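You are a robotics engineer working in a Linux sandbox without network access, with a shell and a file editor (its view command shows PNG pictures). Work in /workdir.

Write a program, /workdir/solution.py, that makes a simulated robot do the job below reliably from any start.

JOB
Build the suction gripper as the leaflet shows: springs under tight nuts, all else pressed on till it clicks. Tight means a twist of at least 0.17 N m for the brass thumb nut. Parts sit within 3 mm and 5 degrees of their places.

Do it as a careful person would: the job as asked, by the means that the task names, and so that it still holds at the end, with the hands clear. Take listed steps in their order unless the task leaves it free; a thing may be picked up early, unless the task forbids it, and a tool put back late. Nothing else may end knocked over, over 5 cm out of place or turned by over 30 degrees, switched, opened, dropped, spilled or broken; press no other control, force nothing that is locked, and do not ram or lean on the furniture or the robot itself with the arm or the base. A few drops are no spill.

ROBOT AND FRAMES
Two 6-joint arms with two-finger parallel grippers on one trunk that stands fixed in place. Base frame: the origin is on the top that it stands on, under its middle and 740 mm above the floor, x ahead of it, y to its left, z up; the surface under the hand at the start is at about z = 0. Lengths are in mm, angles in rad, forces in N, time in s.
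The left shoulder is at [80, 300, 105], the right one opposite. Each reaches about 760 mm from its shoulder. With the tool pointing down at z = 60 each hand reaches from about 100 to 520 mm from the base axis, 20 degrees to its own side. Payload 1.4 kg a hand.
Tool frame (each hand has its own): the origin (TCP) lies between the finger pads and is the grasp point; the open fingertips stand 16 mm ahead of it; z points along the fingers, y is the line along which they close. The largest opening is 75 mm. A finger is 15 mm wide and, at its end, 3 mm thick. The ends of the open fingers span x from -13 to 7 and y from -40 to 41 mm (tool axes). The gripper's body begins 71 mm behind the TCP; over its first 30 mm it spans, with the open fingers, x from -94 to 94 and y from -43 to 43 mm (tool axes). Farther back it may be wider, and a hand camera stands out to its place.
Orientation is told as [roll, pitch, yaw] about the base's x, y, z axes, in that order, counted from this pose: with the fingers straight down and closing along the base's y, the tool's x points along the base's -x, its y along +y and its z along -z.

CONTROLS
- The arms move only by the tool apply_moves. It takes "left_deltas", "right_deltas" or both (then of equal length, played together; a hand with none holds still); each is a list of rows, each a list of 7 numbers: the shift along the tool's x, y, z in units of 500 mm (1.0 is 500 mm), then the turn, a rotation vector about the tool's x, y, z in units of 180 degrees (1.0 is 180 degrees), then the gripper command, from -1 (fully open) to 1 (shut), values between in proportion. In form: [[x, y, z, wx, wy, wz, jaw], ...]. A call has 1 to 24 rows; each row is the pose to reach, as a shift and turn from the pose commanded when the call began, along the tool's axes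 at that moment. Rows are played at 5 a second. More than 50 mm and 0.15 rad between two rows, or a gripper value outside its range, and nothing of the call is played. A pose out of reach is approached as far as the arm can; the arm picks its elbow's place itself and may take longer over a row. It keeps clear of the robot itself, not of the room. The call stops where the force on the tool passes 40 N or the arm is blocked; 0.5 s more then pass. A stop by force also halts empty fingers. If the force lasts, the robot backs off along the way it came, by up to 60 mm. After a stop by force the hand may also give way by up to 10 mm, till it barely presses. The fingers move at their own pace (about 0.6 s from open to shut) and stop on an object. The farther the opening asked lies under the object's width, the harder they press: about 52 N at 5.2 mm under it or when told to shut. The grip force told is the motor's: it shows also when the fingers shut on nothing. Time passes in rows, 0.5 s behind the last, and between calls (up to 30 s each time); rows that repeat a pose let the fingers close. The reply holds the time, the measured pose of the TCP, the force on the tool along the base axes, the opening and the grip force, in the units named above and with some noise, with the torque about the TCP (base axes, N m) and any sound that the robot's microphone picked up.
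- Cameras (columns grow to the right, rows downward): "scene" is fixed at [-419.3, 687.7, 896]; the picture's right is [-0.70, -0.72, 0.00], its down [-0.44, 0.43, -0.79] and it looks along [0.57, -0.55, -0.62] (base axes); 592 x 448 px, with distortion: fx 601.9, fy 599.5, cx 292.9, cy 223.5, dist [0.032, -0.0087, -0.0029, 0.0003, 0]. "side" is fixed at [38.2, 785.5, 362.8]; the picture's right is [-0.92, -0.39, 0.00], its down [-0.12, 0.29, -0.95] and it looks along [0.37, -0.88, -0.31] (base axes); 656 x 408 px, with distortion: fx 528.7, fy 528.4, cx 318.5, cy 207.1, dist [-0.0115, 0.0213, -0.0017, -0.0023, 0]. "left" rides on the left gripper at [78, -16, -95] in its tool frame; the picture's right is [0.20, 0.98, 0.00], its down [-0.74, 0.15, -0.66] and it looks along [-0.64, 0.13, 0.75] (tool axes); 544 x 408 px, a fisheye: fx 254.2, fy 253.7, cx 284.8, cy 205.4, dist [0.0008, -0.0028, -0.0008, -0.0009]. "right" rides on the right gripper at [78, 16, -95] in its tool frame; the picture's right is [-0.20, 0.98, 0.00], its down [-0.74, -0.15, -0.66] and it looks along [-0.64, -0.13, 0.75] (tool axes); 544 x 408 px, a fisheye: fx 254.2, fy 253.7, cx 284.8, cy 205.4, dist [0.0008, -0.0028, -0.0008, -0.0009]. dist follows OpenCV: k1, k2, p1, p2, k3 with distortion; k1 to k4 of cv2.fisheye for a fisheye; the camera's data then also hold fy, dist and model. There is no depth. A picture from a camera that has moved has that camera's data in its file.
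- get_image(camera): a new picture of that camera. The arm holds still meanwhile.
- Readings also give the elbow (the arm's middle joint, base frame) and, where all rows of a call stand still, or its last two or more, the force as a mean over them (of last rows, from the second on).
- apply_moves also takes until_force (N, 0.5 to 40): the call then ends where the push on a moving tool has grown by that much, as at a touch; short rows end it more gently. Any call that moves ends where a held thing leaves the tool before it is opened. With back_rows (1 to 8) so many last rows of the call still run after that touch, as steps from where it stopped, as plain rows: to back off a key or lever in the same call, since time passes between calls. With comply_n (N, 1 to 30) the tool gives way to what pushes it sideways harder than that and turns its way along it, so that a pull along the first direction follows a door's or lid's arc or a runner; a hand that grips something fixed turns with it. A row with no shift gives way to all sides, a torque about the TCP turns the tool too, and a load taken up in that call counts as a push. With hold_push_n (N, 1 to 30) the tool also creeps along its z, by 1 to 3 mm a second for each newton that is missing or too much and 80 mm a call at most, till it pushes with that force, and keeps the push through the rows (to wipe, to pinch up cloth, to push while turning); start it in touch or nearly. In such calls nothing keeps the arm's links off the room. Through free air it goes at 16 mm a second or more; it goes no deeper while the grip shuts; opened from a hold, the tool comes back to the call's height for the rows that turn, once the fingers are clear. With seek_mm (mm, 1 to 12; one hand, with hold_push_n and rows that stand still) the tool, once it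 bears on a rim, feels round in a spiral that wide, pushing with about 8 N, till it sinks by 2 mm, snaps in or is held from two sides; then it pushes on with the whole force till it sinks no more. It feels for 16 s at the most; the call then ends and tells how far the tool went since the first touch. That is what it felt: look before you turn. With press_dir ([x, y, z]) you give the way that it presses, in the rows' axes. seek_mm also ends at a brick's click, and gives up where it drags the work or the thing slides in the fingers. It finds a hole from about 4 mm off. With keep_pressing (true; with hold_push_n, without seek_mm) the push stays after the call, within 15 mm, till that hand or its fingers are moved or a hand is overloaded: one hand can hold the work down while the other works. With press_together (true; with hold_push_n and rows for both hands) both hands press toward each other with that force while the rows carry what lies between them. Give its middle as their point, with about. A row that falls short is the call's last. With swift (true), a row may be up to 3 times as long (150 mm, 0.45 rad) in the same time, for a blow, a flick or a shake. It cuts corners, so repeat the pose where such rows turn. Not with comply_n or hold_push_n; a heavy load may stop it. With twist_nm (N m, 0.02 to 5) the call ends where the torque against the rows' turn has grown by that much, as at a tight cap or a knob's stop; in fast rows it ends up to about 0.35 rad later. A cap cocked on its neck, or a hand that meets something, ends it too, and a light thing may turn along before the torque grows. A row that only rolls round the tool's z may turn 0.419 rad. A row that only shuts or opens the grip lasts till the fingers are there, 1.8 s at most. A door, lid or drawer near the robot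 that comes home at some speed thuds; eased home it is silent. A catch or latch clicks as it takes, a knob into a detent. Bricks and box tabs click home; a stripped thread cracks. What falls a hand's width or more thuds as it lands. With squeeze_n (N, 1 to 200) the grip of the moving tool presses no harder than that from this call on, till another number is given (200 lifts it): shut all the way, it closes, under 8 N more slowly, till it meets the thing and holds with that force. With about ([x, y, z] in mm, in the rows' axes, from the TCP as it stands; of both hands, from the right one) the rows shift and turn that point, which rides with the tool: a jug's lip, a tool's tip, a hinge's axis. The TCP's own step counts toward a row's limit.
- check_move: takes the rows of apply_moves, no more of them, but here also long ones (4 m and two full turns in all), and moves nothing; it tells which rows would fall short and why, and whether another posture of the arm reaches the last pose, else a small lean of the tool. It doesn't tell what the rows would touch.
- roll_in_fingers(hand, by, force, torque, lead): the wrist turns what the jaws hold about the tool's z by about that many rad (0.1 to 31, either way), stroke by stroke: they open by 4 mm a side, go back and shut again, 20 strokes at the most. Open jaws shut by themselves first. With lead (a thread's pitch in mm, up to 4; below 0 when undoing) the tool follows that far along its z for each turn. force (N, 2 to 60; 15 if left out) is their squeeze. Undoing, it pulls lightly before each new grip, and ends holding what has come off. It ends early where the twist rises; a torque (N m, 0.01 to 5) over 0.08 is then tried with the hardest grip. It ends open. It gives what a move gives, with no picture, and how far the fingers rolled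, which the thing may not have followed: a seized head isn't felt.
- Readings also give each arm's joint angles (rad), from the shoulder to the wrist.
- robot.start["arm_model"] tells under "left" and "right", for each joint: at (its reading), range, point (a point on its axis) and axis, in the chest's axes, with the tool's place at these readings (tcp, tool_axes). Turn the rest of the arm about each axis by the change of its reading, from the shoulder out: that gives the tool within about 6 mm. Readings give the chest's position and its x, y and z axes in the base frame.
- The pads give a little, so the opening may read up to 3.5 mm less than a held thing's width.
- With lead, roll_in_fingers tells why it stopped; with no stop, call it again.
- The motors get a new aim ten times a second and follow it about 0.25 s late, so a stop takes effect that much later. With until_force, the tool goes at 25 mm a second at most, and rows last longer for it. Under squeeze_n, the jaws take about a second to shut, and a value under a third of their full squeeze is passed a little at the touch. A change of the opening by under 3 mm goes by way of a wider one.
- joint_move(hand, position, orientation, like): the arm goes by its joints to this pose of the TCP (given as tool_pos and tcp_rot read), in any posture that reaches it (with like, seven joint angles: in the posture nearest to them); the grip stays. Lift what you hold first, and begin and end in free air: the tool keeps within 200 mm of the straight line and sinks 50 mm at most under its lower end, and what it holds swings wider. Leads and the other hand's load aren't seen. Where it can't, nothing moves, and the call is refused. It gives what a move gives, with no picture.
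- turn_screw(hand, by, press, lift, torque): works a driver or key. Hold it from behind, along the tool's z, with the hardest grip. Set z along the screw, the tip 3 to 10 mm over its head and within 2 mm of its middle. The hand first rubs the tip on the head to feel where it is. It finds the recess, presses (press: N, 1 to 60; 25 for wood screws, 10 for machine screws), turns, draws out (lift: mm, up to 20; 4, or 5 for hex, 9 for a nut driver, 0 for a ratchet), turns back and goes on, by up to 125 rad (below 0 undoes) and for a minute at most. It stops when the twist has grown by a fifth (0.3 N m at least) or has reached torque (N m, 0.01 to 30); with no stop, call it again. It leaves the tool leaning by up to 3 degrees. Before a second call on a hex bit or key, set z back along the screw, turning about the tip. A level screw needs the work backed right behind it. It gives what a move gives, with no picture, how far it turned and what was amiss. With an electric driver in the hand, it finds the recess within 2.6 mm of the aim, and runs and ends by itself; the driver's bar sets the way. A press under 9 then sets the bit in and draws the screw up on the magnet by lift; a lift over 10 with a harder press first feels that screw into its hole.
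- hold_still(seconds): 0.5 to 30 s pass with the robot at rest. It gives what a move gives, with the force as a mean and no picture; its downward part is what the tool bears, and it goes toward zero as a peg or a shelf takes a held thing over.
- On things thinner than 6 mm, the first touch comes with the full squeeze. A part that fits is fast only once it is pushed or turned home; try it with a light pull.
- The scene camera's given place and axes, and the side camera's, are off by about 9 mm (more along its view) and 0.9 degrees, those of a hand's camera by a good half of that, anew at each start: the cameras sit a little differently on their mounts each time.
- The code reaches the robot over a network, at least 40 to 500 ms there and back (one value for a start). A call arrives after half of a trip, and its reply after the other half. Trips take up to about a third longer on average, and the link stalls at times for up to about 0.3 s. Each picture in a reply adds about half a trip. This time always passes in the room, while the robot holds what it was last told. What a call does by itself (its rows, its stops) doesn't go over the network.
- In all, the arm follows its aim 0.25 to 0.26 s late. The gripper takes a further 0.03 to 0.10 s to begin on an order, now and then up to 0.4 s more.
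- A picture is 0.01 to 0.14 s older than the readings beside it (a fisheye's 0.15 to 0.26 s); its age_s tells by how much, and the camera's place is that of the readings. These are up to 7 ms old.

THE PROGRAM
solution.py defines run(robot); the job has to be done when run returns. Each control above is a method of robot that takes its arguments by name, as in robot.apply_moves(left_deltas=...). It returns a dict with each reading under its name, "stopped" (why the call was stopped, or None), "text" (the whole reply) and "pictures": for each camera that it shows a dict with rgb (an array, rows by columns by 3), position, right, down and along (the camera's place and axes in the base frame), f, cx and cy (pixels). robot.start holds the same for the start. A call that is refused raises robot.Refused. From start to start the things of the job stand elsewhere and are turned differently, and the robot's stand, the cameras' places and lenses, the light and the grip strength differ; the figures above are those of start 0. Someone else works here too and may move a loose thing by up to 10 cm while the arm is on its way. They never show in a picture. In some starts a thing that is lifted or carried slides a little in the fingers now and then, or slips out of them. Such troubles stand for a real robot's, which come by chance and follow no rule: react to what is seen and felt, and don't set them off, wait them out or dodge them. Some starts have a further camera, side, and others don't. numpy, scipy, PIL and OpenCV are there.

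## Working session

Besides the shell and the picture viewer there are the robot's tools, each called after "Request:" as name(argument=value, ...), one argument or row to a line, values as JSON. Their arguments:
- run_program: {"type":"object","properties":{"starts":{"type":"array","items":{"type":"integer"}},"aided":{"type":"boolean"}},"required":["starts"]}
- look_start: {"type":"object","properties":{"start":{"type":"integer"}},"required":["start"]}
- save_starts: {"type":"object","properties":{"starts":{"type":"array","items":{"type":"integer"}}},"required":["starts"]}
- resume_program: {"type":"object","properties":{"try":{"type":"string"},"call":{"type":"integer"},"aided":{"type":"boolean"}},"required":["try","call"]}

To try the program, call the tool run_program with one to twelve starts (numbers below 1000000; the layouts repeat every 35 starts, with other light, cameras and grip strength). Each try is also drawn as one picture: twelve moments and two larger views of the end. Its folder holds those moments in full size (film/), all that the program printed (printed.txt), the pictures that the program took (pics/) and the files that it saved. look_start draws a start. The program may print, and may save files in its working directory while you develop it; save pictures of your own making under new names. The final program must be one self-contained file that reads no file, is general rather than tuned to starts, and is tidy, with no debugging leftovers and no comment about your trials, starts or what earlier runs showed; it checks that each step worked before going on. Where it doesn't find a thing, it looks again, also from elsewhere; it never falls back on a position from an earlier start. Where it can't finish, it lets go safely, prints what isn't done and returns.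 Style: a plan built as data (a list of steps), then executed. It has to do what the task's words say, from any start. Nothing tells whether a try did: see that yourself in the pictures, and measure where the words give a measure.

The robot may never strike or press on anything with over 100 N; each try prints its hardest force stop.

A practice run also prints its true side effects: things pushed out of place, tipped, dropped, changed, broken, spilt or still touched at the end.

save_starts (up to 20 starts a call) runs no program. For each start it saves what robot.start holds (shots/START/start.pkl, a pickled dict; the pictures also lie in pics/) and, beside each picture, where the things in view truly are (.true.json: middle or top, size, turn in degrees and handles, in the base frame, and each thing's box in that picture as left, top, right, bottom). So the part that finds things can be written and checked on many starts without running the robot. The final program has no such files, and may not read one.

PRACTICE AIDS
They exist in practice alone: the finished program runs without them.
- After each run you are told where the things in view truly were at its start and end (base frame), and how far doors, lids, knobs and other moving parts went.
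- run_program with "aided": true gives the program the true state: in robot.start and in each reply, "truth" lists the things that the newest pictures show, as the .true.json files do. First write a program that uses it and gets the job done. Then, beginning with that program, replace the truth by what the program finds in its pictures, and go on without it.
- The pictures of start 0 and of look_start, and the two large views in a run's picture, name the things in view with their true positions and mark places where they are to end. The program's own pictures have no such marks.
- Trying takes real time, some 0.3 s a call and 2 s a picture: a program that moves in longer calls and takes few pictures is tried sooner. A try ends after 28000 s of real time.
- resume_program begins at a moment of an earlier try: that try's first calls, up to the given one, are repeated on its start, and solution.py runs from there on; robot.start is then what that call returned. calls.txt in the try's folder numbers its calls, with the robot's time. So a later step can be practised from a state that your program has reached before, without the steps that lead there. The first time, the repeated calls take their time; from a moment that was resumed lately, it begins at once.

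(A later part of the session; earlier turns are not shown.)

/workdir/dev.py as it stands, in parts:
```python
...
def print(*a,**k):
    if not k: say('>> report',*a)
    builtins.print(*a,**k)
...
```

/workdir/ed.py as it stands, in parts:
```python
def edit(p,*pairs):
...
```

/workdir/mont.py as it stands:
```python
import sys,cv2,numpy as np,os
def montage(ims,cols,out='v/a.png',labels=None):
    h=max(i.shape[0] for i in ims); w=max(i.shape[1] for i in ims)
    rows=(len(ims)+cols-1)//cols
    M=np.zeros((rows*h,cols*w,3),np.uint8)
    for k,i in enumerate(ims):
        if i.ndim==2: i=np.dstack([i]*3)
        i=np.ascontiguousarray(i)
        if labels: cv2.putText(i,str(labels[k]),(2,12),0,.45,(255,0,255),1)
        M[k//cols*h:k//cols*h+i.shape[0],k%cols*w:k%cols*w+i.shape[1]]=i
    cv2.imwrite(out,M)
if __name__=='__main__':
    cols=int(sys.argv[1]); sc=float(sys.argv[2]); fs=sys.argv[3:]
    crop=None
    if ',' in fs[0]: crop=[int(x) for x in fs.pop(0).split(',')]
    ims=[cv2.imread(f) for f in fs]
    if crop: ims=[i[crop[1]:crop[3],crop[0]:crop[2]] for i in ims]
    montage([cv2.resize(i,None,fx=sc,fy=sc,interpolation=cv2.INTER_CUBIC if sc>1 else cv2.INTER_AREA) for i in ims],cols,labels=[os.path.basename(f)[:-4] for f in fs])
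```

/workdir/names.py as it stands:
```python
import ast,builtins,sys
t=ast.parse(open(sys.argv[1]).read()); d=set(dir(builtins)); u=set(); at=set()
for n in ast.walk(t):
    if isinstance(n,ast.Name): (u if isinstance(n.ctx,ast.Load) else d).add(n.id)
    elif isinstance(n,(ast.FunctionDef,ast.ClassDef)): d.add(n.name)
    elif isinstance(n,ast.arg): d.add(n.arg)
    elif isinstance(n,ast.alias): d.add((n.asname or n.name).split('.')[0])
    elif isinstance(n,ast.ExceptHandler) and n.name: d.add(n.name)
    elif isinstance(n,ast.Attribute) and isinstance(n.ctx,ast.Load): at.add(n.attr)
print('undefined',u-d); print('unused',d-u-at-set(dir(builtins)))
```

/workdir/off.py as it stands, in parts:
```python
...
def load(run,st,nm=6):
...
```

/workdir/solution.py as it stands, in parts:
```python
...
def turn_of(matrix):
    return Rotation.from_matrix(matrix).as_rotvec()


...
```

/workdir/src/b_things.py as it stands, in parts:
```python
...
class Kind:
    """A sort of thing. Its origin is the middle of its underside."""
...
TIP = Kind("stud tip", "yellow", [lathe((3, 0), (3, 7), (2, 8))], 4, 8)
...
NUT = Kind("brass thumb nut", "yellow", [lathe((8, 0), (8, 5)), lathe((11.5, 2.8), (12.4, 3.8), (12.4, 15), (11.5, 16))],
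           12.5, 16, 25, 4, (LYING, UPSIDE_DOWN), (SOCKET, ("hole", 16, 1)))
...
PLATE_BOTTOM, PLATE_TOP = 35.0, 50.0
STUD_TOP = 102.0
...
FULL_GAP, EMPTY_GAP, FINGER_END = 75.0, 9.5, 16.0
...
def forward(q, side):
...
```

```bash
cd /workdir && cat > t61.py <<'E'
from off import *
E=pickle.load(open('runs/034_start10/views.pkl','rb')); last=None
print([(n,[t['tilt'] for t in e['truth'] if t['name']=='suction cup' and abs(t['centre'][1]+400)<40]) for n,e in enumerate(E) if 155<n<168])
for n in range(161,167): print(n,E[n]['side'],E[n]['q'],forward(E[n]['q'],E[n]['side'])[0])
E
python3 t61.py; n=$(grep -n "^look 165 " runs/034_start10/out.txt | cut -d: -f1); sed -n "$((n-12)),$((n))p" runs/034_start10/out.txt | cut -c1-150; grep -n "report\|INJECT\|^carry" runs/034_start10/out.txt | awk -F: -v n=$n '$1<n' | tail -5 | cut -c1-150
```

```text
[(156, [0]), (157, [0]), (158, [0]), (159, [0]), (160, [0]), (161, [0]), (162, [0]), (163, [0]), (164, [0]), (165, [90]), (166, [90]), (167, [90])]
161 -1 [ 0.96  0.81  1.01  1.42  2.01 -1.32] [398.4  -7.9  82.6]
162 -1 [ 0.96  0.81  1.13  1.29  2.01 -1.33] [399.3 -10.6  51.3]
163 -1 [ 0.96  0.83  1.18  1.22  2.02 -1.33] [400.1  -8.8  27.7]
164 -1 [-0.44 -0.02  2.19  1.15  1.18  1.11] [ 278.3 -293.8   73.4]
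165 -1 [0.7  0.67 0.99 1.42 1.58 1.48] [372.1  18.8 108.8]
166 -1 [0.7  0.66 0.9  1.49 1.58 0.71] [357.9  -9.9 133.6]
   follow3 r 1025.9 p [ 282.1 -292.6   29.9] lag [ 10  27  23 -45   0   0] F [0.1 0.9 9.8] M [-0.95, 0.31, 0.06] gap 16.0 24.8  
SETTLE 5.0 _ff
   follow7 r 1027.9 p [ 282.4 -268.1   24.2] lag [ 14 -13  11 -27 -16  20] F [ 2.  -1.4  0.1] M [-0.01, 0.03, 0.0] gap 16.0 24.8  
   follow3 r 1029.2 p [ 282.6 -267.8   24. ] lag [ 13  25  20 -43  -2  22] F [-0.6 -2.3  5. ] M [-0.05, 0.06, 0.04] gap 16.0 24.8  
   releas1 r 1030.0 p [ 281.8 -268.7   24.2] lag [ 6  2  0 -5  1  1] F [ 0.2 -0.1  1.9] M [-0.01, 0.01, 0.04] gap 16.0 25.1  
   set_op2 r 1031.3 p [ 281.8 -268.5   24.3] lag [ 5  2  0 -5  1  2] F [-0.6  0.6  0.8] M [-0.02, -0.03, 0.01] gap 31.1 0.2  
   follow6 r 1033.2 p [ 281.4 -288.2   29.6] lag [-13  26 -14   6  28 -26] F [0.2 2.5 4.6] M [-0.4, 0.15, -0.05] gap 31.1 0.1  
   follow10 r 1035.8 p [ 282.1 -288.2  143. ] lag [ -4 -23 -19  27   3  -1] F [-0.8  0.1 -1.4] M [-0.03, -0.01, 0.01] gap 31.1 0.0  
   follow37 r 1046.4 p [398.2 -15.9 148.4] lag [  6  26 -33  28  16 -15] F [-1.6 -2.3 -1.2] M [0.08, -0.02, 0.01] gap 31.1 0.0  
>> INJECTED
>> look_from 810s cpu 107
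   follow34 r 1058.2 p [372.2  14.7 107.7] lag [  5  28   0 -14  20  18] F [ 0.5 -0.1  0.6] M [-0.02, 0.03, 0.02] gap 74.9 0.0  
look 165 pictures 4 [ 0.42 -0.18  0.5 ]
514:carry right spring [501.93 -79.24   0.  ] cost 0.4 lean 0.20 36 [ 383.63 -234.52   50.  ] True
549:carry right spring [498.22  -1.19   0.  ] cost 1.2 lean 0.30 36 [ 293.88 -234.19   50.  ] True
594:carry left spring [404.55 -21.34   0.  ] cost 1.9 lean 0.40 36 [384.61 -64.51  50.  ] True
595:>> INJECT under (-54.55593439601526, np.float64(-108.05679524800256)) 7.340692211551419
631:>> INJECTED
```

```bash
cd /workdir && sed -n 253,460p src/c_vis.py; cat src/*.py > solution.py; python3 names.py solution.py; python3 -m py_compile solution.py; awk 'length>121' solution.py | wc -l; grep -n -i "truth\|open(\|pickle\|debug\|trial\|start [0-9]" solution.py
```

```text
def find_edges(image, pixels, normals, reach):
    """Along each normal, how far out the image falls most steeply, and by how much."""
    steps = np.arange(-reach - 1.25, reach + 1.3, 0.5)
    profile = sample(image, pixels[:, None] + normals[:, None] * steps[:, None])
    fall = profile[:, :-3] - profile[:, 3:]
    best = fall[:, 1:-1].argmax(1) + 1
    before, peak, after = (fall[np.arange(len(best)), best + k] for k in (-1, 0, 1))
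    between = np.clip((before - after) / np.minimum(before - 2 * peak + after, -1e-6), -1, 1)
    return steps[best] + 0.75 + 0.25 * between, peak * ((peak >= before) & (peak >= after))


def shifted_mount(mount, error):
    return mount[0] + error[:3], turn(error[3:]) @ mount[1]


def fit_mount(views, mount):
    """How the camera truly sits on the hand, from the open fingers in several pictures: error, covariance."""
    view = views[0]
    dark = -cv2.GaussianBlur(np.mean([v.rgb.mean(2, dtype=np.float32) for v in views], 0), (0, 0), 0.7)
    weight = np.diag(1 / np.array([6, 6, 6, 0.007, 0.007, 0.007]) ** 2)

    def rim(side, error, upto):
        points, pixels, normals = view.outline(finger_solids(view.gap, side)[:2], invert(shifted_mount(mount, error)))
        keep = points[:, 2] > upto
        return points[keep], pixels[keep], normals[keep]

    def seen(points, error):
        p, R = shifted_mount(mount, error)
        return view.lens((points - p) @ R)

    error = np.zeros(6)
    shifts = np.mgrid[-45:46, -45:46].reshape(2, -1).T
    found = []
    for side in (1, -1):
        _, pixels, normals = rim(side, error, -12)
        spots = pixels + shifts[:, None]
        contrast = sample(dark, spots - 2 * normals) - sample(dark, spots + 2 * normals)
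        found.append(shifts[np.minimum(contrast, 60).sum(1).argmax()])
    tips = np.array([(3, side * view.gap / 2, 8) for side in (1, -1)])
    J = slope(lambda e: seen(tips, e).ravel(), error)[1]
    error = np.linalg.solve(J.T @ J + weight, J.T @ np.concatenate(found))
    for reach in (8, 6, 5, 4, 3, 2, 2):
        points, pixels, normals = (np.vstack(both) for both in zip(rim(1, error, -40), rim(-1, error, -40)))
        miss, sharp = find_edges(dark, pixels, normals, reach)
        trust = 0.5 * (sharp > 6) / (1 + (4 * miss / reach) ** 2)
        J = slope(lambda e: (seen(points, e) * normals).sum(1), error)[1]
        spread = np.linalg.inv(J.T @ (J * trust[:, None]) + weight)
        error = error + spread @ (J.T @ (trust * miss) - weight @ error)
    if np.mean((sharp > 6) & (abs(miss) < 1)) < 0.5:
        raise Trouble("the fingers could not be made out in a hand camera's pictures")
    return error, spread + np.diag([0.05, 0.02, 0.05, 0, 0, 0])


# ---------------------------------------------------------------- calibration

class Calibration:
    """A Kalman filter over the plate's place and the ways in which each arm differs from its readings."""
    ZERO, SHIFT, TILT, SAG, PLAY, MOUNT, LOCAL = (slice(a, b) for a, b in (
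        (0, 6), (6, 9), (9, 11), (11, 14), (14, 20), (20, 26), (26, 32)))
    SIZE = 32
    LOCAL_SPREAD = np.array([0.9, 0.9, 0.9, 0.0035, 0.0035, 0.0035])
    BACKLASH = np.array([2.2, 1.4, 0.4, 1.5, 2.1, 1.7]) / 1000
    REST = np.array([0.0, 0.44, 1.33, 1.37, 1.56, 0.0])

    def __init__(self, mounts):
        self.mounts = mounts
        mean = np.zeros(self.SIZE)
        mean[self.ZERO] = 0, 0, 0, 0.02, 0, 0
        mean[self.TILT] = 0, -0.014
        mean[self.SAG] = 0.006, 0.004, 0.012
        mean[self.PLAY] = -self.BACKLASH
        spread = np.r_[0.01, 0.02, 0.02, 0.06, 0.04, 0.06, [6] * 3, 0.008, 0.012, 0.005, 0.012, 0.012,
                       [0.0008] * 6, [6] * 3, [0.007] * 3, self.LOCAL_SPREAD]
        self.x = np.r_[0, 0, 0, mean, mean]
        self.P = np.diag(np.r_[500, 500, 2, spread, spread] ** 2)
        self.last = {1: self.REST, -1: self.REST}

    def index(self, side, part=slice(None)):
        return (3 + (side < 0) * self.SIZE + np.arange(self.SIZE))[part]

    def own(self, side):
        return self.x[self.index(side)]

    def set_mount(self, side, error, spread):
        i = self.index(side, self.MOUNT)
        self.x[i], self.P[np.ix_(i, i)] = error, spread

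    def nearness(self, side, q):
        """How much of the error seen in the last picture still holds in another posture."""
        return np.exp(-0.03 - norm((q - self.last[side]) * (1, 1, 1, 1, 1, 0.4)) / 0.8)

    def tool(self, side, q, slack, own=None):
        """The tool's true pose; slack tells, from -1 to 1, which way each joint last turned."""
        own = self.own(side) if own is None else own
        upper, fore = 1.05 * np.sin(q[1]), np.sin(q[1] + q[2] - FOREARM_BEND) + 0.3 * np.sin(q[1:4].sum())
        sag = own[self.SAG]
        bent = q + own[self.ZERO] + own[self.PLAY] * slack + (0, sag[0] * upper + sag[1] * fore, sag[2] * fore, 0, 0, 0)
        p, R = forward(bent, side)
        # Joint zeros turn the hand but leave its place at rest about right.
        p = p - forward(self.REST + own[self.ZERO], side)[0] + forward(self.REST, side)[0]
        tilt, foot = turn((*own[self.TILT], 0)), shoulder(side)
        local = own[self.LOCAL] * self.nearness(side, q)
        return tilt @ (p - foot) + foot + own[self.SHIFT] + local[:3], turn(local[3:]) @ tilt @ R

    def joints(self, side, pose, slack=0.0, rounds=4):
        """The joint readings at which the tool truly has a pose."""
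        asked = pose
        for _ in range(rounds):
            q = inverse(asked, side)
            read, true = forward(q, side), self.tool(side, q, slack)
            asked = pose[0] + read[0] - true[0], read[1] @ true[1].T @ pose[1]
        return inverse(asked, side)

    def mount(self, side, own=None):
        return shifted_mount(self.mounts[side], (self.own(side) if own is None else own)[self.MOUNT])

    def camera(self, view, own=None):
        return chain(self.tool(view.side, view.q, view.slack, own), self.mount(view.side, own))

    def on_plate(self, at, plate=None):
        """The pose of a place on the plate; its x runs along the key."""
        x, y, yaw = self.x[:3] if plate is None else plate
        return np.array([x, y, 0]) + rz(yaw) @ at, rz(yaw + np.pi / 2)

    def expect(self, view, fittings):
        """The pixels at which a picture should show some fittings, and how they change with the filter's state."""
        used = np.r_[0:3, self.index(view.side)]
        middles = np.array([at + UP * kind.height / 2 for kind, at in fittings])

        def predict(state):
            p, R = self.camera(view, state[3:])
            return view.lens((middles @ rz(state[2]).T + (*state[:2], 0) - p) @ R).ravel()

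        H = np.zeros((2 * len(fittings), len(self.x)))
        pixels, H[:, used] = slope(predict, self.x[used], 1e-5)
        return pixels, H

    def observe(self, view, fittings):
        """Takes in the fittings that a picture shows and places its camera. Returns those that were found."""
        local, keep = self.index(view.side, self.LOCAL), self.nearness(view.side, view.q)
        self.x[local] *= keep
        self.P[local] *= keep
        self.P[:, local] *= keep
        self.P[local, local] += (1 - keep ** 2) * self.LOCAL_SPREAD ** 2
        self.last[view.side] = view.q
        found, view.camera = [], self.camera(view)
        for kind, at in fittings:
            pose = self.on_plate(at)
            too_far = norm(pose[0] - view.camera[0]) > (450 if kind in (KEY, PEG) else 340)
            if too_far or not view.shows(view.pixel(pose[0] + UP * kind.height / 2)):
                continue
            expected, H = self.expect(view, [(kind, at)])
            doubt = H @ self.P @ H.T
            reach = 2 + 3 * np.sqrt(np.linalg.eigvalsh(doubt)[1])
            if reach > {KEY: 45, PEG: 30}.get(kind, 14):
                continue
            pixel, fit = view.spot(kind, pose, reach)
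            doubt = doubt + fit.spread[:2, :2] * 0.5 + np.eye(2) * (0.2 ** 2 + (0.02 * norm(pixel - expected)) ** 2)
            miss = pixel - expected
            if fit.visible < 0.8 or fit.support < 0.65 or miss @ np.linalg.solve(doubt, miss) > 20:
                continue
            gain = self.P @ H.T @ np.linalg.inv(doubt)
            self.x += gain @ miss
            self.P -= gain @ doubt @ gain.T
            view.camera = self.camera(view)
            found.append((kind, at))
        return found

    def anchor(self, view, pixels, plate):
        """Takes two pixels for about where the key and the peg are, starting from the plate's place that they suggest."""
        prior, self.x = self.x, np.r_[plate, self.x[3:]]
        for _ in range(4):
            expected, H = self.expect(view, FITTINGS[:2])
            doubt = H @ self.P @ H.T + 5 ** 2 * np.eye(4)
            gain = self.P @ H.T @ np.linalg.inv(doubt)
            self.x = prior + gain @ (np.ravel(pixels) - expected + H @ (self.x - prior))
        self.P -= gain @ doubt @ gain.T

    def lock_on(self, views):
        """Anchors the filter to the reading of some pictures that most fittings agree with. Returns its picture."""
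        most, best = 4, None
        for view in views:
            for pixels, plate in plate_guesses(view):
                trial = deepcopy(self)
                trial.anchor(view, pixels, plate)
                agreeing = len(trial.observe(copy(view), FITTINGS))
                if agreeing > most:
                    most, best = agreeing, (view, pixels, plate)
        if best:
            self.anchor(*best)
        return best and best[0]


def plate_guesses(view):
    """Pairs of a blue and a yellow patch that could be the key and the peg, each with the plate's place and turn."""
    for pixels in product(view.blobs(KEY.colour)[0], view.blobs(PEG.colour)[0]):
        key, peg = view.ground(pixels, PLATE_TOP + KEY.height)
        if abs(norm(key - peg) - (KEY_AT[1] - PEG_AT[1])) < 16 and norm(key - view.camera[0]) < 430:
            yaw = wrap(bearing(key - peg) - np.pi / 2)
            yield pixels, (*(key - rz(yaw) @ (*KEY_AT, 0))[:2], yaw)


undefined set()
unused {'__str__', '_', '__init__'}
5
700:                trial = deepcopy(self)
701:                trial.anchor(view, pixels, plate)
702:                agreeing = len(trial.observe(copy(view), FITTINGS))
```

```bash
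cd /workdir && sed -i 's/\btrial\b/guessed/g' src/c_vis.py && awk 'length>120 {print FILENAME": "FNR": "$0}' src/*.py
```

```text
src/b_things.py: 37: NUT = Kind("brass thumb nut", "yellow", [lathe((8, 0), (8, 5)), lathe((11.5, 2.8), (12.4, 3.8), (12.4, 15), (11.5, 16))],
src/c_vis.py: 423:         """Takes two pixels for about where the key and the peg are, starting from the plate's place that they suggest."""
src/d_arm.py: 68:             rows = [[*(p / 500).tolist(), *(turn_of(R) / np.pi).tolist(), 1 - 2 * self.opening / FULL_GAP] for p, R in moves]
src/e_bench.py: 88:         """How far each point is from the posts and the plate, whose top counts as a little lower to allow work on it."""
src/e_bench.py: 91:         plate = np.maximum(np.hypot(*np.maximum(local, 0).T) + np.minimum(local.max(1), 0), points[:, 2] - PLATE_TOP + 4)
src/e_bench.py: 125:         covered = [part.seat for part in on] + [(*part.seat[:2], STUD_TOP - TIP.height) for part in on if part.kind is NUT]
src/f_plan.py: 223:                     ways.append((last - first - max(costs[first:last + 1]) - abs(lean - 0.2), arm, poses[first:last + 1]))
src/f_plan.py: 232:         posts = self.bench.posts(*[other for other in self.bench.parts if other.seat and other.seat[:2] == part.seat[:2]])
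```

```bash
cd /workdir && cat > e56.py <<'E'
from ed import edit
edit('src/b_things.py','''NUT = Kind("brass thumb nut", "yellow", [lathe''','''NUT = Kind("brass thumb nut", "yellow",
           [lathe''')
edit('src/c_vis.py',"Takes two pixels for about where the key and the peg are, starting from the plate's place that they suggest.","Takes two pixels for about where the key and the peg are, given the plate's place that they suggest.")
edit('src/d_arm.py','''            rows = [[*(p / 500).tolist(), *(turn_of(R) / np.pi).tolist(), 1 - 2 * self.opening / FULL_GAP] for p, R in moves]''',
'''            jaw = 1 - 2 * self.opening / FULL_GAP
            rows = [[*(p / 500).tolist(), *(turn_of(R) / np.pi).tolist(), jaw] for p, R in moves]''')
edit('src/e_bench.py',"whose top counts as a little lower to allow work on it.","whose top is taken as lower to allow work on it.",
'''        plate = np.maximum(np.hypot(*np.maximum(local, 0).T) + np.minimum(local.max(1), 0), points[:, 2] - PLATE_TOP + 4)
''','''        beyond = np.hypot(*np.maximum(local, 0).T) + np.minimum(local.max(1), 0)
        plate = np.maximum(beyond, points[:, 2] - PLATE_TOP + 4)
''','''        covered = [part.seat for part in on] + [(*part.seat[:2], STUD_TOP - TIP.height) for part in on if part.kind is NUT]
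''','''        covered = [part.seat for part in on]
        covered += [(*part.seat[:2], STUD_TOP - TIP.height) for part in on if part.kind is NUT]
''')
edit('src/f_plan.py','''                    ways.append((last - first - max(costs[first:last + 1]) - abs(lean - 0.2), arm, poses[first:last + 1]))''',
'''                    span = slice(first, last + 1)
                    ways.append((last - first - max(costs[span]) - abs(lean - 0.2), arm, poses[span]))''',
'''        posts = self.bench.posts(*[other for other in self.bench.parts if other.seat and other.seat[:2] == part.seat[:2]])
''','''        stack = [other for other in self.bench.parts if other.seat and other.seat[:2] == part.seat[:2]]
        posts = self.bench.posts(*stack)
''')
E
python3 e56.py; cat src/*.py > solution.py; python3 names.py solution.py; python3 -m py_compile solution.py; awk 'length>120' solution.py | wc -l; cp solution.py sol_035.py; md5sum solution.py
```

```text
undefined set()
unused {'__init__', '__str__', '_'}
0
00f58b077710f389d64affa7704a249d  solution.py
```

Request:
run_program(
  starts=[185,186,187,189,190,191,192,193,194,195,196,197],
)

```text
start 185: the program ran to its end; ended at 1404 s after 591 calls; force stops 0; side effects: none; picture: runs/035_start185/film.png
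truly, at the start (base frame, mm): spring middle [284.0, 8.0, 13.0], turned 50.0 degrees; spring middle [503.0, -79.0, 13.0], turned 4.0 degrees; spring middle [406.0, -22.0, 13.0], turned -99.0 degrees; spring middle [499.0, 0.0, 13.0], turned 0.0 degrees; vacuum ejector middle [384.0, 25.0, 16.0], turned -26.0 degrees; silencer middle [445.0, -207.0, 13.0], turned 137.0 degrees; box probe middle [234.0, -202.0, 26.0], turned 36.0 degrees; blanking cap middle [348.0, -382.0, 9.0], turned 167.0 degrees; blanking cap middle [459.0, -265.0, 9.0], turned -164.0 degrees; brass thumb nut middle [273.0, 152.0, 8.0], turned -152.0 degrees; suction cup middle [405.0, -583.0, 19.0], turned 74.0 degrees; brass thumb nut middle [326.0, 271.0, 8.0], turned -98.0 degrees; suction cup middle [210.0, -547.0, 19.0], turned 84.0 degrees; brass thumb nut middle [508.0, 77.0, 8.0], turned 150.0 degrees; suction cup middle [244.0, -406.0, 19.0], turned 126.0 degrees; brass thumb nut middle [153.0, -98.0, 8.0], turned -33.0 degrees
truly, at the end (base frame, mm): spring middle [385.0, -235.0, 63.0], turned 8.0 degrees; spring middle [295.0, -235.0, 63.0], turned -9.0 degrees; spring middle [295.0, -65.0, 63.0], turned -47.0 degrees; spring middle [385.0, -65.0, 63.0], turned 12.0 degrees; vacuum ejector middle [340.0, -126.0, 66.0], turned 90.0 degrees; silencer middle [340.0, -126.0, 87.0], turned 154.0 degrees; box probe middle [340.0, -188.0, 76.0], turned -30.0 degrees; blanking cap middle [290.0, -150.0, 59.0], turned -145.0 degrees; blanking cap middle [390.0, -150.0, 59.0], turned -156.0 degrees; brass thumb nut middle [295.0, -235.0, 84.0], turned 146.0 degrees; suction cup middle [295.0, -235.0, 113.0], turned 129.0 degrees; brass thumb nut middle [385.0, -65.0, 84.0], turned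 -157.0 degrees; suction cup middle [385.0, -65.0, 113.0], turned 178.0 degrees; brass thumb nut middle [295.0, -65.0, 84.0], turned 100.0 degrees; suction cup middle [295.0, -65.0, 113.0], turned -158.0 degrees; brass thumb nut middle [385.0, -235.0, 84.0], turned -104.0 degrees
Trying again, as the silencer is no longer where it was.
The gripper is built.

start 186: the program ran to its end; ended at 1559 s after 709 calls; force stops 0; side effects: none; picture: runs/035_start186/film.png
truly, at the start (base frame, mm): spring middle [513.0, 426.0, 13.0], turned -50.0 degrees; spring middle [520.0, 357.0, 13.0], turned 154.0 degrees; spring middle [453.0, 466.0, 13.0], turned 137.0 degrees; spring middle [363.0, 586.0, 13.0], turned 158.0 degrees; vacuum ejector middle [272.0, 550.0, 16.0], turned 88.0 degrees; silencer middle [486.0, 152.0, 13.0], turned -128.0 degrees; box probe middle [449.0, 314.0, 26.0], turned -22.0 degrees; blanking cap middle [447.0, 141.0, 9.0], turned 176.0 degrees; blanking cap middle [335.0, -152.0, 9.0], turned 33.0 degrees; brass thumb nut middle [489.0, 218.0, 8.0], turned -89.0 degrees; suction cup middle [186.0, -16.0, 19.0], turned -19.0 degrees; brass thumb nut middle [396.0, 436.0, 8.0], turned 94.0 degrees; suction cup middle [326.0, 281.0, 19.0], turned -107.0 degrees; brass thumb nut middle [352.0, 343.0, 8.0], turned 123.0 degrees; suction cup middle [196.0, 119.0, 19.0], turned -117.0 degrees; brass thumb nut middle [383.0, 528.0, 8.0], turned 35.0 degrees
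truly, at the end (base frame, mm): spring middle [295.0, 235.0, 63.0], turned -88.0 degrees; spring middle [386.0, 235.0, 63.0], turned 134.0 degrees; spring middle [295.0, 65.0, 63.0], turned 66.0 degrees; spring middle [384.0, 65.0, 63.0], turned 76.0 degrees; vacuum ejector middle [340.0, 174.0, 66.0], turned -90.0 degrees; silencer middle [340.0, 174.0, 87.0], turned -133.0 degrees; box probe middle [340.0, 112.0, 76.0], turned -58.0 degrees; blanking cap middle [290.0, 150.0, 59.0], turned 142.0 degrees; blanking cap middle [390.0, 150.0, 59.0], turned 67.0 degrees; brass thumb nut middle [295.0, 235.0, 84.0], turned -136.0 degrees; suction cup middle [295.0, 235.0, 113.0], turned 34.0 degrees; brass thumb nut middle [385.0, 65.0, 84.0], turned 20.0 degrees; suction cup middle [295.0, 65.0, 113.0], turned -144.0 degrees; brass thumb nut middle [385.0, 235.0, 84.0], turned 84.0 degrees; suction cup middle [385.0, 235.0, 113.0], turned -75.0 degrees; brass thumb nut middle [295.0, 65.0, 84.0], turned -58.0 degrees
Trying again, as the blanking cap is no longer where it was.
Trying again, as the suction cup has shifted in the fingers.
The gripper is built.

start 187: the program ran to its end; ended at 1280 s after 563 calls; force stops 0; side effects: none; picture: runs/035_start187/film.png
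truly, at the start (base frame, mm): spring middle [176.0, 87.0, 13.0], turned -80.0 degrees; spring middle [340.0, 360.0, 13.0], turned -115.0 degrees; spring middle [430.0, 266.0, 13.0], turned -70.0 degrees; spring middle [282.0, 82.0, 13.0], turned 96.0 degrees; vacuum ejector middle [462.0, 134.0, 16.0], turned -169.0 degrees; silencer middle [366.0, 232.0, 13.0], turned 130.0 degrees; box probe middle [446.0, -2.0, 26.0], turned 1.0 degrees; blanking cap middle [451.0, -117.0, 9.0], turned 172.0 degrees; blanking cap middle [205.0, -386.0, 9.0], turned -36.0 degrees; brass thumb nut middle [191.0, -124.0, 8.0], turned -171.0 degrees; suction cup middle [565.0, -347.0, 19.0], turned -8.0 degrees; brass thumb nut middle [506.0, -95.0, 8.0], turned -80.0 degrees; suction cup middle [364.0, -256.0, 19.0], turned 74.0 degrees; brass thumb nut middle [142.0, 129.0, 8.0], turned -53.0 degrees; suction cup middle [483.0, -165.0, 19.0], turned -82.0 degrees; brass thumb nut middle [512.0, 207.0, 8.0], turned 92.0 degrees
truly, at the end (base frame, mm): spring middle [385.0, -135.0, 63.0], turned -127.0 degrees; spring middle [295.0, 35.0, 63.0], turned -173.0 degrees; spring middle [385.0, 36.0, 63.0], turned -105.0 degrees; spring middle [295.0, -135.0, 63.0], turned 57.0 degrees; vacuum ejector middle [340.0, -26.0, 66.0], turned 90.0 degrees; silencer middle [340.0, -26.0, 87.0], turned 75.0 degrees; box probe middle [340.0, -88.0, 76.0], turned -11.0 degrees; blanking cap middle [390.0, -50.0, 59.0], turned -153.0 degrees; blanking cap middle [290.0, -50.0, 59.0], turned 67.0 degrees; brass thumb nut middle [385.0, -135.0, 84.0], turned 145.0 degrees; suction cup middle [385.0, -135.0, 113.0], turned 24.0 degrees; brass thumb nut middle [295.0, 35.0, 84.0], turned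 -94.0 degrees; suction cup middle [295.0, 35.0, 113.0], turned 122.0 degrees; brass thumb nut middle [295.0, -135.0, 84.0], turned -112.0 degrees; suction cup middle [295.0, -135.0, 113.0], turned -65.0 degrees; brass thumb nut middle [385.0, 35.0, 84.0], turned 39.0 degrees
Trying again, as the silencer is no longer where it was.
The gripper is built.

start 189: the program ran to its end; ended at 1365 s after 641 calls; force stops 0; side effects: none; picture: runs/035_start189/film.png
truly, at the start (base frame, mm): spring middle [360.0, 153.0, 13.0], turned -136.0 degrees; spring middle [416.0, 248.0, 13.0], turned 131.0 degrees; spring middle [395.0, 458.0, 13.0], turned 32.0 degrees; spring middle [265.0, 163.0, 13.0], turned 114.0 degrees; vacuum ejector middle [212.0, 128.0, 16.0], turned -144.0 degrees; silencer middle [434.0, 128.0, 13.0], turned -115.0 degrees; box probe middle [308.0, -479.0, 26.0], turned -34.0 degrees; blanking cap middle [504.0, -400.0, 9.0], turned 138.0 degrees; blanking cap middle [495.0, -239.0, 9.0], turned -150.0 degrees; brass thumb nut middle [179.0, -126.0, 8.0], turned 50.0 degrees; suction cup middle [479.0, -101.0, 19.0], turned -37.0 degrees; brass thumb nut middle [188.0, 222.0, 8.0], turned 112.0 degrees; suction cup middle [310.0, -171.0, 19.0], turned 117.0 degrees; brass thumb nut middle [201.0, 286.0, 8.0], turned -147.0 degrees; suction cup middle [257.0, -313.0, 19.0], turned -8.0 degrees; brass thumb nut middle [464.0, 320.0, 8.0], turned -140.0 degrees
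truly, at the end (base frame, mm): spring middle [245.0, -84.0, 63.0], turned -175.0 degrees; spring middle [245.0, 86.0, 63.0], turned 90.0 degrees; spring middle [334.0, -85.0, 63.0], turned -49.0 degrees; spring middle [334.0, 86.0, 63.0], turned 104.0 degrees; vacuum ejector middle [290.0, 24.0, 66.0], turned 90.0 degrees; silencer middle [290.0, 24.0, 87.0], turned -140.0 degrees; box probe middle [290.0, -38.0, 76.0], turned 51.0 degrees; blanking cap middle [240.0, 0.0, 59.0], turned -151.0 degrees; blanking cap middle [340.0, 0.0, 59.0], turned -178.0 degrees; brass thumb nut middle [335.0, -85.0, 84.0], turned -23.0 degrees; suction cup middle [335.0, -85.0, 113.0], turned -24.0 degrees; brass thumb nut middle [335.0, 85.0, 84.0], turned 61.0 degrees; suction cup middle [335.0, 85.0, 113.0], turned 144.0 degrees; brass thumb nut middle [245.0, 85.0, 84.0], turned 114.0 degrees; suction cup middle [246.0, -84.0, 113.0], turned 45.0 degrees; brass thumb nut middle [245.0, -85.0, 84.0], turned 135.0 degrees
The gripper is built.

start 190: the program ran to its end; ended at 1539 s after 661 calls; force stops 0; side effects: none; picture: runs/035_start190/film.png
truly, at the start (base frame, mm): spring middle [458.0, -263.0, 13.0], turned 77.0 degrees; spring middle [375.0, 40.0, 13.0], turned -104.0 degrees; spring middle [228.0, 25.0, 13.0], turned 42.0 degrees; spring middle [212.0, 179.0, 13.0], turned 33.0 degrees; vacuum ejector middle [270.0, 161.0, 16.0], turned -32.0 degrees; silencer middle [86.0, 109.0, 13.0], turned 23.0 degrees; box probe middle [394.0, -201.0, 26.0], turned -47.0 degrees; blanking cap middle [289.0, -580.0, 9.0], turned -144.0 degrees; blanking cap middle [439.0, -186.0, 9.0], turned 167.0 degrees; brass thumb nut middle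 [354.0, 206.0, 8.0], turned -62.0 degrees; suction cup middle [431.0, -30.0, 19.0], turned -65.0 degrees; brass thumb nut middle [423.0, 140.0, 8.0], turned 56.0 degrees; suction cup middle [359.0, -308.0, 19.0], turned 114.0 degrees; brass thumb nut middle [275.0, 302.0, 8.0], turned -61.0 degrees; suction cup middle [492.0, -127.0, 19.0], turned 43.0 degrees; brass thumb nut middle [343.0, 118.0, 8.0], turned -167.0 degrees
truly, at the end (base frame, mm): spring middle [335.0, -185.0, 63.0], turned 92.0 degrees; spring middle [245.0, -185.0, 63.0], turned -99.0 degrees; spring middle [245.0, -15.0, 63.0], turned 2.0 degrees; spring middle [335.0, -15.0, 63.0], turned -2.0 degrees; vacuum ejector middle [290.0, -76.0, 66.0], turned -90.0 degrees; silencer middle [290.0, -76.0, 87.0], turned -31.0 degrees; box probe middle [290.0, -138.0, 76.0], turned -50.0 degrees; blanking cap middle [240.0, -100.0, 59.0], turned -45.0 degrees; blanking cap middle [340.0, -100.0, 59.0], turned 174.0 degrees; brass thumb nut middle [245.0, -15.0, 84.0], turned -118.0 degrees; suction cup middle [336.0, -185.0, 113.0], turned -78.0 degrees; brass thumb nut middle [245.0, -185.0, 84.0], turned -11.0 degrees; suction cup middle [245.0, -15.0, 113.0], turned 172.0 degrees; brass thumb nut middle [335.0, -15.0, 84.0], turned -131.0 degrees; suction cup middle [246.0, -185.0, 113.0], turned 8.0 degrees; brass thumb nut middle [335.0, -185.0, 84.0], turned 142.0 degrees
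The gripper is built.

start 191: the program ran to its end; ended at 1316 s after 589 calls; force stops 0; side effects: none; picture: runs/035_start191/film.png
truly, at the start (base frame, mm): spring middle [387.0, 211.0, 13.0], turned 8.0 degrees; spring middle [371.0, 333.0, 13.0], turned -179.0 degrees; spring middle [185.0, 188.0, 13.0], turned -98.0 degrees; spring middle [496.0, 118.0, 13.0], turned -158.0 degrees; vacuum ejector middle [462.0, 41.0, 16.0], turned 115.0 degrees; silencer middle [526.0, 68.0, 13.0], turned -92.0 degrees; box probe middle [333.0, -446.0, 26.0], turned 35.0 degrees; blanking cap middle [408.0, -227.0, 9.0], turned 113.0 degrees; blanking cap middle [414.0, -126.0, 9.0], turned 169.0 degrees; brass thumb nut middle [263.0, 353.0, 8.0], turned 156.0 degrees; suction cup middle [336.0, 189.0, 19.0], turned 26.0 degrees; brass thumb nut middle [254.0, 288.0, 8.0], turned 118.0 degrees; suction cup middle [513.0, -349.0, 19.0], turned 26.0 degrees; brass thumb nut middle [413.0, 272.0, 8.0], turned -27.0 degrees; suction cup middle [432.0, -333.0, 19.0], turned 165.0 degrees; brass thumb nut middle [436.0, 340.0, 8.0], turned -110.0 degrees
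truly, at the end (base frame, mm): spring middle [295.0, -35.0, 63.0], turned -44.0 degrees; spring middle [385.0, -34.0, 63.0], turned 130.0 degrees; spring middle [385.0, 135.0, 63.0], turned -106.0 degrees; spring middle [295.0, 135.0, 63.0], turned -163.0 degrees; vacuum ejector middle [340.0, 74.0, 66.0], turned 90.0 degrees; silencer middle [340.0, 74.0, 87.0], turned -104.0 degrees; box probe middle [340.0, 12.0, 76.0], turned 112.0 degrees; blanking cap middle [390.0, 50.0, 59.0], turned 148.0 degrees; blanking cap middle [290.0, 50.0, 59.0], turned -160.0 degrees; brass thumb nut middle [295.0, -35.0, 84.0], turned 64.0 degrees; suction cup middle [295.0, 135.0, 114.0], turned -89.0 degrees; brass thumb nut middle [295.0, 135.0, 84.0], turned 58.0 degrees; suction cup middle [295.0, -35.0, 113.0], turned 81.0 degrees; brass thumb nut middle [385.0, 135.0, 84.0], turned -70.0 degrees; suction cup middle [385.0, 135.0, 113.0], turned -137.0 degrees; brass thumb nut middle [385.0, -35.0, 84.0], turned -178.0 degrees
Trying again, as the suction cup is no longer where it was.
The gripper is built.

start 192: the program ran to its end; ended at 2765 s after 1254 calls; force stops 0; side effects: none; picture: runs/035_start192/film.png
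truly, at the start (base frame, mm): spring middle [251.0, 64.0, 13.0], turned 44.0 degrees; spring middle [433.0, -30.0, 13.0], turned 142.0 degrees; spring middle [302.0, 84.0, 13.0], turned 38.0 degrees; spring middle [233.0, 17.0, 13.0], turned -145.0 degrees; vacuum ejector middle [447.0, 21.0, 16.0], turned 26.0 degrees; silencer middle [138.0, 187.0, 13.0], turned -117.0 degrees; box probe middle [383.0, -246.0, 26.0], turned -144.0 degrees; blanking cap middle [495.0, -537.0, 9.0], turned -44.0 degrees; blanking cap middle [224.0, -461.0, 9.0], turned -28.0 degrees; brass thumb nut middle [473.0, -149.0, 8.0], turned 26.0 degrees; suction cup middle [498.0, -39.0, 19.0], turned 86.0 degrees; brass thumb nut middle [430.0, 169.0, 8.0], turned -63.0 degrees; suction cup middle [542.0, -335.0, 19.0], turned 65.0 degrees; brass thumb nut middle [339.0, 34.0, 8.0], turned -107.0 degrees; suction cup middle [466.0, -385.0, 19.0], turned 18.0 degrees; brass thumb nut middle [487.0, 187.0, 8.0], turned -111.0 degrees
truly, at the end (base frame, mm): spring middle [295.0, -185.0, 63.0], turned -150.0 degrees; spring middle [295.0, -15.0, 63.0], turned 92.0 degrees; spring middle [385.0, -14.0, 63.0], turned 34.0 degrees; spring middle [385.0, -185.0, 63.0], turned 171.0 degrees; vacuum ejector middle [340.0, -76.0, 66.0], turned -90.0 degrees; silencer middle [340.0, -76.0, 87.0], turned -151.0 degrees; box probe middle [340.0, -138.0, 76.0], turned -67.0 degrees; blanking cap middle [390.0, -100.0, 59.0], turned 21.0 degrees; blanking cap middle [290.0, -100.0, 59.0], turned 58.0 degrees; brass thumb nut middle [385.0, -185.0, 84.0], turned -116.0 degrees; suction cup middle [432.0, -318.0, 18.0], turned 100.0 degrees; brass thumb nut middle [385.0, -15.0, 84.0], turned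 -13.0 degrees; suction cup middle [295.0, -185.0, 114.0], turned 96.0 degrees; brass thumb nut middle [295.0, -185.0, 84.0], turned 178.0 degrees; suction cup middle [295.0, -15.0, 113.0], turned 75.0 degrees; brass thumb nut middle [295.0, -15.0, 84.0], turned -167.0 degrees
Trying again, as the right arm was stopped: stopped in row 11 (right hand): the held thing left the tool; the commanded pose is now the measured one.
Trying again, as the right arm was stopped: stopped in row 18 (right hand): the held thing left the tool; the commanded pose is now the measured one.
Trying again, as the right arm was stopped: stopped in row 13 (right hand): the held thing left the tool; the commanded pose is now the measured one.
Trying again, as the right arm was stopped: stopped in row 9 (right hand): the held thing left the tool; the commanded pose is now the measured one.
Trying again, as the left arm was stopped: stopped in row 9 (left hand): the held thing left the tool; the commanded pose is now the measured one.
Trying again, as the right arm was stopped: stopped in row 11 (right hand): the held thing left the tool; the commanded pose is now the measured one.
Trying again, as the right arm was stopped: stopped in row 3 (right hand): the held thing left the tool; the commanded pose is now the measured one.
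Trying again, as the suction cup is no longer where it was.
Trying again, as the suction cup is no longer where it was.
Trying again, as the suction cup is no longer where it was.
Trying again, as the suction cup is no longer where it was.
Trying again, as the suction cup is no longer where it was.
Trying again, as there is less room round the suction cup than it seemed.
Trying again, as the suction cup is no longer where it was.
Trying again, as the suction cup is no longer where it was.
Trying again, as the suction cup is no longer where it was.
Trying again, as the suction cup is no longer where it was.
Trying again, as the suction cup is no longer where it was.
Trying again, as the suction cup is no longer where it was.
Trying again, as the suction cup does not show between the fingers.
Giving up, as the suction cup at (45, -85) on the plate would not go on.
Not done: the suction cup at (45, -85) on the plate.

start 193: the program ran to its end; ended at 1546 s after 727 calls; force stops 0; side effects: none; picture: runs/035_start193/film.png
truly, at the start (base frame, mm): spring middle [506.0, 155.0, 13.0], turned -85.0 degrees; spring middle [184.0, 11.0, 13.0], turned 112.0 degrees; spring middle [304.0, 325.0, 13.0], turned 168.0 degrees; spring middle [255.0, 399.0, 13.0], turned 179.0 degrees; vacuum ejector middle [420.0, 236.0, 16.0], turned 77.0 degrees; silencer middle [497.0, 112.0, 13.0], turned 170.0 degrees; box probe middle [330.0, -69.0, 26.0], turned 98.0 degrees; blanking cap middle [364.0, -303.0, 9.0], turned 45.0 degrees; blanking cap middle [576.0, -286.0, 9.0], turned 12.0 degrees; brass thumb nut middle [399.0, -91.0, 8.0], turned 126.0 degrees; suction cup middle [434.0, 171.0, 19.0], turned -13.0 degrees; brass thumb nut middle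 [334.0, 374.0, 8.0], turned -43.0 degrees; suction cup middle [361.0, 190.0, 19.0], turned -8.0 degrees; brass thumb nut middle [528.0, 423.0, 8.0], turned -5.0 degrees; suction cup middle [405.0, -428.0, 19.0], turned -148.0 degrees; brass thumb nut middle [555.0, 327.0, 8.0], turned -112.0 degrees
truly, at the end (base frame, mm): spring middle [295.0, 135.0, 63.0], turned -111.0 degrees; spring middle [385.0, -35.0, 63.0], turned 76.0 degrees; spring middle [386.0, 135.0, 63.0], turned 134.0 degrees; spring middle [294.0, -35.0, 63.0], turned 92.0 degrees; vacuum ejector middle [340.0, 74.0, 66.0], turned -90.0 degrees; silencer middle [340.0, 74.0, 87.0], turned 175.0 degrees; box probe middle [340.0, 12.0, 76.0], turned 142.0 degrees; blanking cap middle [290.0, 50.0, 59.0], turned 101.0 degrees; blanking cap middle [390.0, 50.0, 59.0], turned 45.0 degrees; brass thumb nut middle [295.0, 135.0, 84.0], turned 88.0 degrees; suction cup middle [386.0, 135.0, 113.0], turned -34.0 degrees; brass thumb nut middle [385.0, -35.0, 84.0], turned -118.0 degrees; suction cup middle [295.0, -35.0, 113.0], turned 2.0 degrees; brass thumb nut middle [295.0, -35.0, 84.0], turned -91.0 degrees; suction cup middle [385.0, -35.0, 113.0], turned -89.0 degrees; brass thumb nut middle [385.0, 135.0, 84.0], turned 121.0 degrees
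Trying again, as the left arm was stopped: stopped in row 13 (left hand): the held thing left the tool; the commanded pose is now the measured one.
Trying again, as the left arm was stopped: stopped in row 2 (left hand): the held thing left the tool; the commanded pose is now the measured one.
The gripper is built.

start 194: the program ran to its end; ended at 1559 s after 638 calls; force stops 0; side effects: none; picture: runs/035_start194/film.png
truly, at the start (base frame, mm): spring middle [489.0, -57.0, 13.0], turned 118.0 degrees; spring middle [174.0, 45.0, 13.0], turned 79.0 degrees; spring middle [493.0, 400.0, 13.0], turned -153.0 degrees; spring middle [415.0, 264.0, 13.0], turned 89.0 degrees; vacuum ejector middle [549.0, 56.0, 16.0], turned 59.0 degrees; silencer middle [259.0, 439.0, 13.0], turned -177.0 degrees; box probe middle [399.0, -275.0, 26.0], turned 92.0 degrees; blanking cap middle [363.0, -75.0, 9.0], turned -94.0 degrees; blanking cap middle [600.0, -190.0, 9.0], turned -16.0 degrees; brass thumb nut middle [238.0, 212.0, 8.0], turned -158.0 degrees; suction cup middle [314.0, -375.0, 19.0], turned -156.0 degrees; brass thumb nut middle [375.0, 484.0, 8.0], turned 102.0 degrees; suction cup middle [118.0, -63.0, 19.0], turned 26.0 degrees; brass thumb nut middle [442.0, 341.0, 8.0], turned -10.0 degrees; suction cup middle [332.0, -284.0, 19.0], turned -58.0 degrees; brass thumb nut middle [556.0, 253.0, 8.0], turned 19.0 degrees
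truly, at the end (base frame, mm): spring middle [295.0, 135.0, 63.0], turned 147.0 degrees; spring middle [385.0, -35.0, 63.0], turned 46.0 degrees; spring middle [384.0, 135.0, 63.0], turned 165.0 degrees; spring middle [295.0, -34.0, 63.0], turned 39.0 degrees; vacuum ejector middle [340.0, 74.0, 66.0], turned -90.0 degrees; silencer middle [340.0, 74.0, 87.0], turned 109.0 degrees; box probe middle [340.0, 12.0, 76.0], turned 137.0 degrees; blanking cap middle [290.0, 50.0, 59.0], turned -41.0 degrees; blanking cap middle [390.0, 50.0, 59.0], turned 19.0 degrees; brass thumb nut middle [385.0, 135.0, 84.0], turned 165.0 degrees; suction cup middle [385.0, 135.0, 113.0], turned -35.0 degrees; brass thumb nut middle [385.0, -35.0, 84.0], turned 11.0 degrees; suction cup middle [295.0, 135.0, 113.0], turned 71.0 degrees; brass thumb nut middle [295.0, -35.0, 84.0], turned -88.0 degrees; suction cup middle [295.0, -35.0, 113.0], turned -13.0 degrees; brass thumb nut middle [295.0, 135.0, 84.0], turned -135.0 degrees
The gripper is built.

start 195: the program ran to its end; ended at 1453 s after 650 calls; force stops 0; side effects: none; picture: runs/035_start195/film.png
truly, at the start (base frame, mm): spring middle [537.0, 406.0, 13.0], turned -32.0 degrees; spring middle [423.0, 396.0, 13.0], turned 128.0 degrees; spring middle [454.0, 82.0, 13.0], turned -117.0 degrees; spring middle [500.0, 26.0, 13.0], turned -45.0 degrees; vacuum ejector middle [299.0, 386.0, 16.0], turned -108.0 degrees; silencer middle [349.0, 334.0, 13.0], turned 57.0 degrees; box probe middle [357.0, -274.0, 26.0], turned 136.0 degrees; blanking cap middle [432.0, -233.0, 9.0], turned -160.0 degrees; blanking cap middle [492.0, -165.0, 9.0], turned 129.0 degrees; brass thumb nut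 middle [516.0, 150.0, 8.0], turned 127.0 degrees; suction cup middle [354.0, -85.0, 19.0], turned -45.0 degrees; brass thumb nut middle [422.0, 248.0, 8.0], turned 2.0 degrees; suction cup middle [481.0, -307.0, 19.0], turned -92.0 degrees; brass thumb nut middle [487.0, 226.0, 8.0], turned 110.0 degrees; suction cup middle [265.0, -77.0, 19.0], turned 43.0 degrees; brass thumb nut middle [386.0, 189.0, 8.0], turned -112.0 degrees
truly, at the end (base frame, mm): spring middle [385.0, 135.0, 63.0], turned -66.0 degrees; spring middle [384.0, -35.0, 63.0], turned 66.0 degrees; spring middle [295.0, -35.0, 63.0], turned -140.0 degrees; spring middle [294.0, 135.0, 63.0], turned -36.0 degrees; vacuum ejector middle [340.0, 74.0, 66.0], turned 90.0 degrees; silencer middle [340.0, 74.0, 87.0], turned 10.0 degrees; box probe middle [340.0, 12.0, 76.0], turned 179.0 degrees; blanking cap middle [290.0, 50.0, 59.0], turned -113.0 degrees; blanking cap middle [390.0, 50.0, 59.0], turned 159.0 degrees; brass thumb nut middle [385.0, 135.0, 84.0], turned 66.0 degrees; suction cup middle [385.0, -35.0, 113.0], turned -173.0 degrees; brass thumb nut middle [385.0, -35.0, 84.0], turned -54.0 degrees; suction cup middle [385.0, 135.0, 113.0], turned 14.0 degrees; brass thumb nut middle [295.0, -35.0, 84.0], turned 48.0 degrees; suction cup middle [295.0, 135.0, 113.0], turned 104.0 degrees; brass thumb nut middle [295.0, 135.0, 84.0], turned -75.0 degrees
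The gripper is built.

start 196: the program ran to its end; ended at 1762 s after 741 calls; force stops 0; side effects: none; picture: runs/035_start196/film.png
truly, at the start (base frame, mm): spring middle [378.0, 440.0, 13.0], turned 40.0 degrees; spring middle [298.0, 414.0, 13.0], turned -80.0 degrees; spring middle [373.0, 276.0, 13.0], turned -149.0 degrees; spring middle [400.0, 197.0, 13.0], turned 95.0 degrees; vacuum ejector middle [569.0, 367.0, 16.0], turned 162.0 degrees; silencer middle [481.0, 58.0, 13.0], turned 174.0 degrees; box probe middle [556.0, -322.0, 26.0], turned -95.0 degrees; blanking cap middle [436.0, -49.0, 9.0], turned -138.0 degrees; blanking cap middle [289.0, -276.0, 9.0], turned -24.0 degrees; brass thumb nut middle [215.0, 4.0, 8.0], turned -14.0 degrees; suction cup middle [531.0, 21.0, 19.0], turned 82.0 degrees; brass thumb nut middle [229.0, 106.0, 8.0], turned 90.0 degrees; suction cup middle [243.0, -175.0, 19.0], turned 136.0 degrees; brass thumb nut middle [516.0, 304.0, 8.0], turned 98.0 degrees; suction cup middle [362.0, -258.0, 19.0], turned -89.0 degrees; brass thumb nut middle [287.0, 205.0, 8.0], turned -176.0 degrees
truly, at the end (base frame, mm): spring middle [295.0, -34.0, 63.0], turned -40.0 degrees; spring middle [295.0, 135.0, 63.0], turned -137.0 degrees; spring middle [385.0, -36.0, 63.0], turned 160.0 degrees; spring middle [385.0, 135.0, 63.0], turned 79.0 degrees; vacuum ejector middle [340.0, 74.0, 66.0], turned 90.0 degrees; silencer middle [340.0, 74.0, 87.0], turned 96.0 degrees; box probe middle [340.0, 12.0, 76.0], turned -44.0 degrees; blanking cap middle [290.0, 50.0, 59.0], turned 34.0 degrees; blanking cap middle [390.0, 50.0, 59.0], turned 17.0 degrees; brass thumb nut middle [295.0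, -35.0, 84.0], turned -42.0 degrees; suction cup middle [295.0, -35.0, 113.0], turned 57.0 degrees; brass thumb nut middle [385.0, -35.0, 84.0], turned 39.0 degrees; suction cup middle [386.0, 135.0, 113.0], turned 176.0 degrees; brass thumb nut middle [295.0, 135.0, 84.0], turned 47.0 degrees; suction cup middle [295.0, 135.0, 113.0], turned -35.0 degrees; brass thumb nut middle [385.0, 135.0, 84.0], turned 120.0 degrees
Trying again, as the silencer is no longer where it was.
Trying again, as the silencer is no longer where it was.
Trying again, as the silencer is no longer where it was.
Trying again, as the brass thumb nut does not show between the fingers.
The gripper is built.

start 197: the program ran to its end; ended at 1442 s after 653 calls; force stops 0; side effects: none; picture: runs/035_start197/film.png
truly, at the start (base frame, mm): spring middle [289.0, -123.0, 13.0], turned -136.0 degrees; spring middle [387.0, -23.0, 13.0], turned 127.0 degrees; spring middle [535.0, 357.0, 13.0], turned 76.0 degrees; spring middle [255.0, 150.0, 13.0], turned -19.0 degrees; vacuum ejector middle [275.0, 336.0, 16.0], turned 174.0 degrees; silencer middle [497.0, -32.0, 13.0], turned -48.0 degrees; box probe middle [350.0, -181.0, 26.0], turned 48.0 degrees; blanking cap middle [320.0, -228.0, 9.0], turned 179.0 degrees; blanking cap middle [514.0, -395.0, 9.0], turned -15.0 degrees; brass thumb nut middle [350.0, 197.0, 8.0], turned 167.0 degrees; suction cup middle [416.0, -333.0, 19.0], turned 169.0 degrees; brass thumb nut middle [401.0, 230.0, 8.0], turned -61.0 degrees; suction cup middle [146.0, -421.0, 19.0], turned 47.0 degrees; brass thumb nut middle [316.0, 267.0, 8.0], turned 124.0 degrees; suction cup middle [463.0, -132.0, 19.0], turned 109.0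 degrees; brass thumb nut middle [143.0, -32.0, 8.0], turned 70.0 degrees
truly, at the end (base frame, mm): spring middle [245.0, 84.0, 63.0], turned 105.0 degrees; spring middle [335.0, -86.0, 63.0], turned 91.0 degrees; spring middle [335.0, 85.0, 63.0], turned -4.0 degrees; spring middle [245.0, -84.0, 63.0], turned -70.0 degrees; vacuum ejector middle [290.0, 24.0, 66.0], turned 91.0 degrees; silencer middle [290.0, 24.0, 87.0], turned -24.0 degrees; box probe middle [290.0, -38.0, 76.0], turned 75.0 degrees; blanking cap middle [340.0, 0.0, 59.0], turned -127.0 degrees; blanking cap middle [240.0, 0.0, 59.0], turned 54.0 degrees; brass thumb nut middle [335.0, -85.0, 84.0], turned 118.0 degrees; suction cup middle [335.0, 85.0, 113.0], turned -131.0 degrees; brass thumb nut middle [245.0, -85.0, 84.0], turned -132.0 degrees; suction cup middle [335.0, -85.0, 113.0], turned 174.0 degrees; brass thumb nut middle [245.0, 85.0, 84.0], turned 68.0 degrees; suction cup middle [245.0, -85.0, 113.0], turned 128.0 degrees; brass thumb nut middle [335.0, 85.0, 84.0], turned 59.0 degrees
Trying again, as the nut is not on its stud.
The gripper is built.
```

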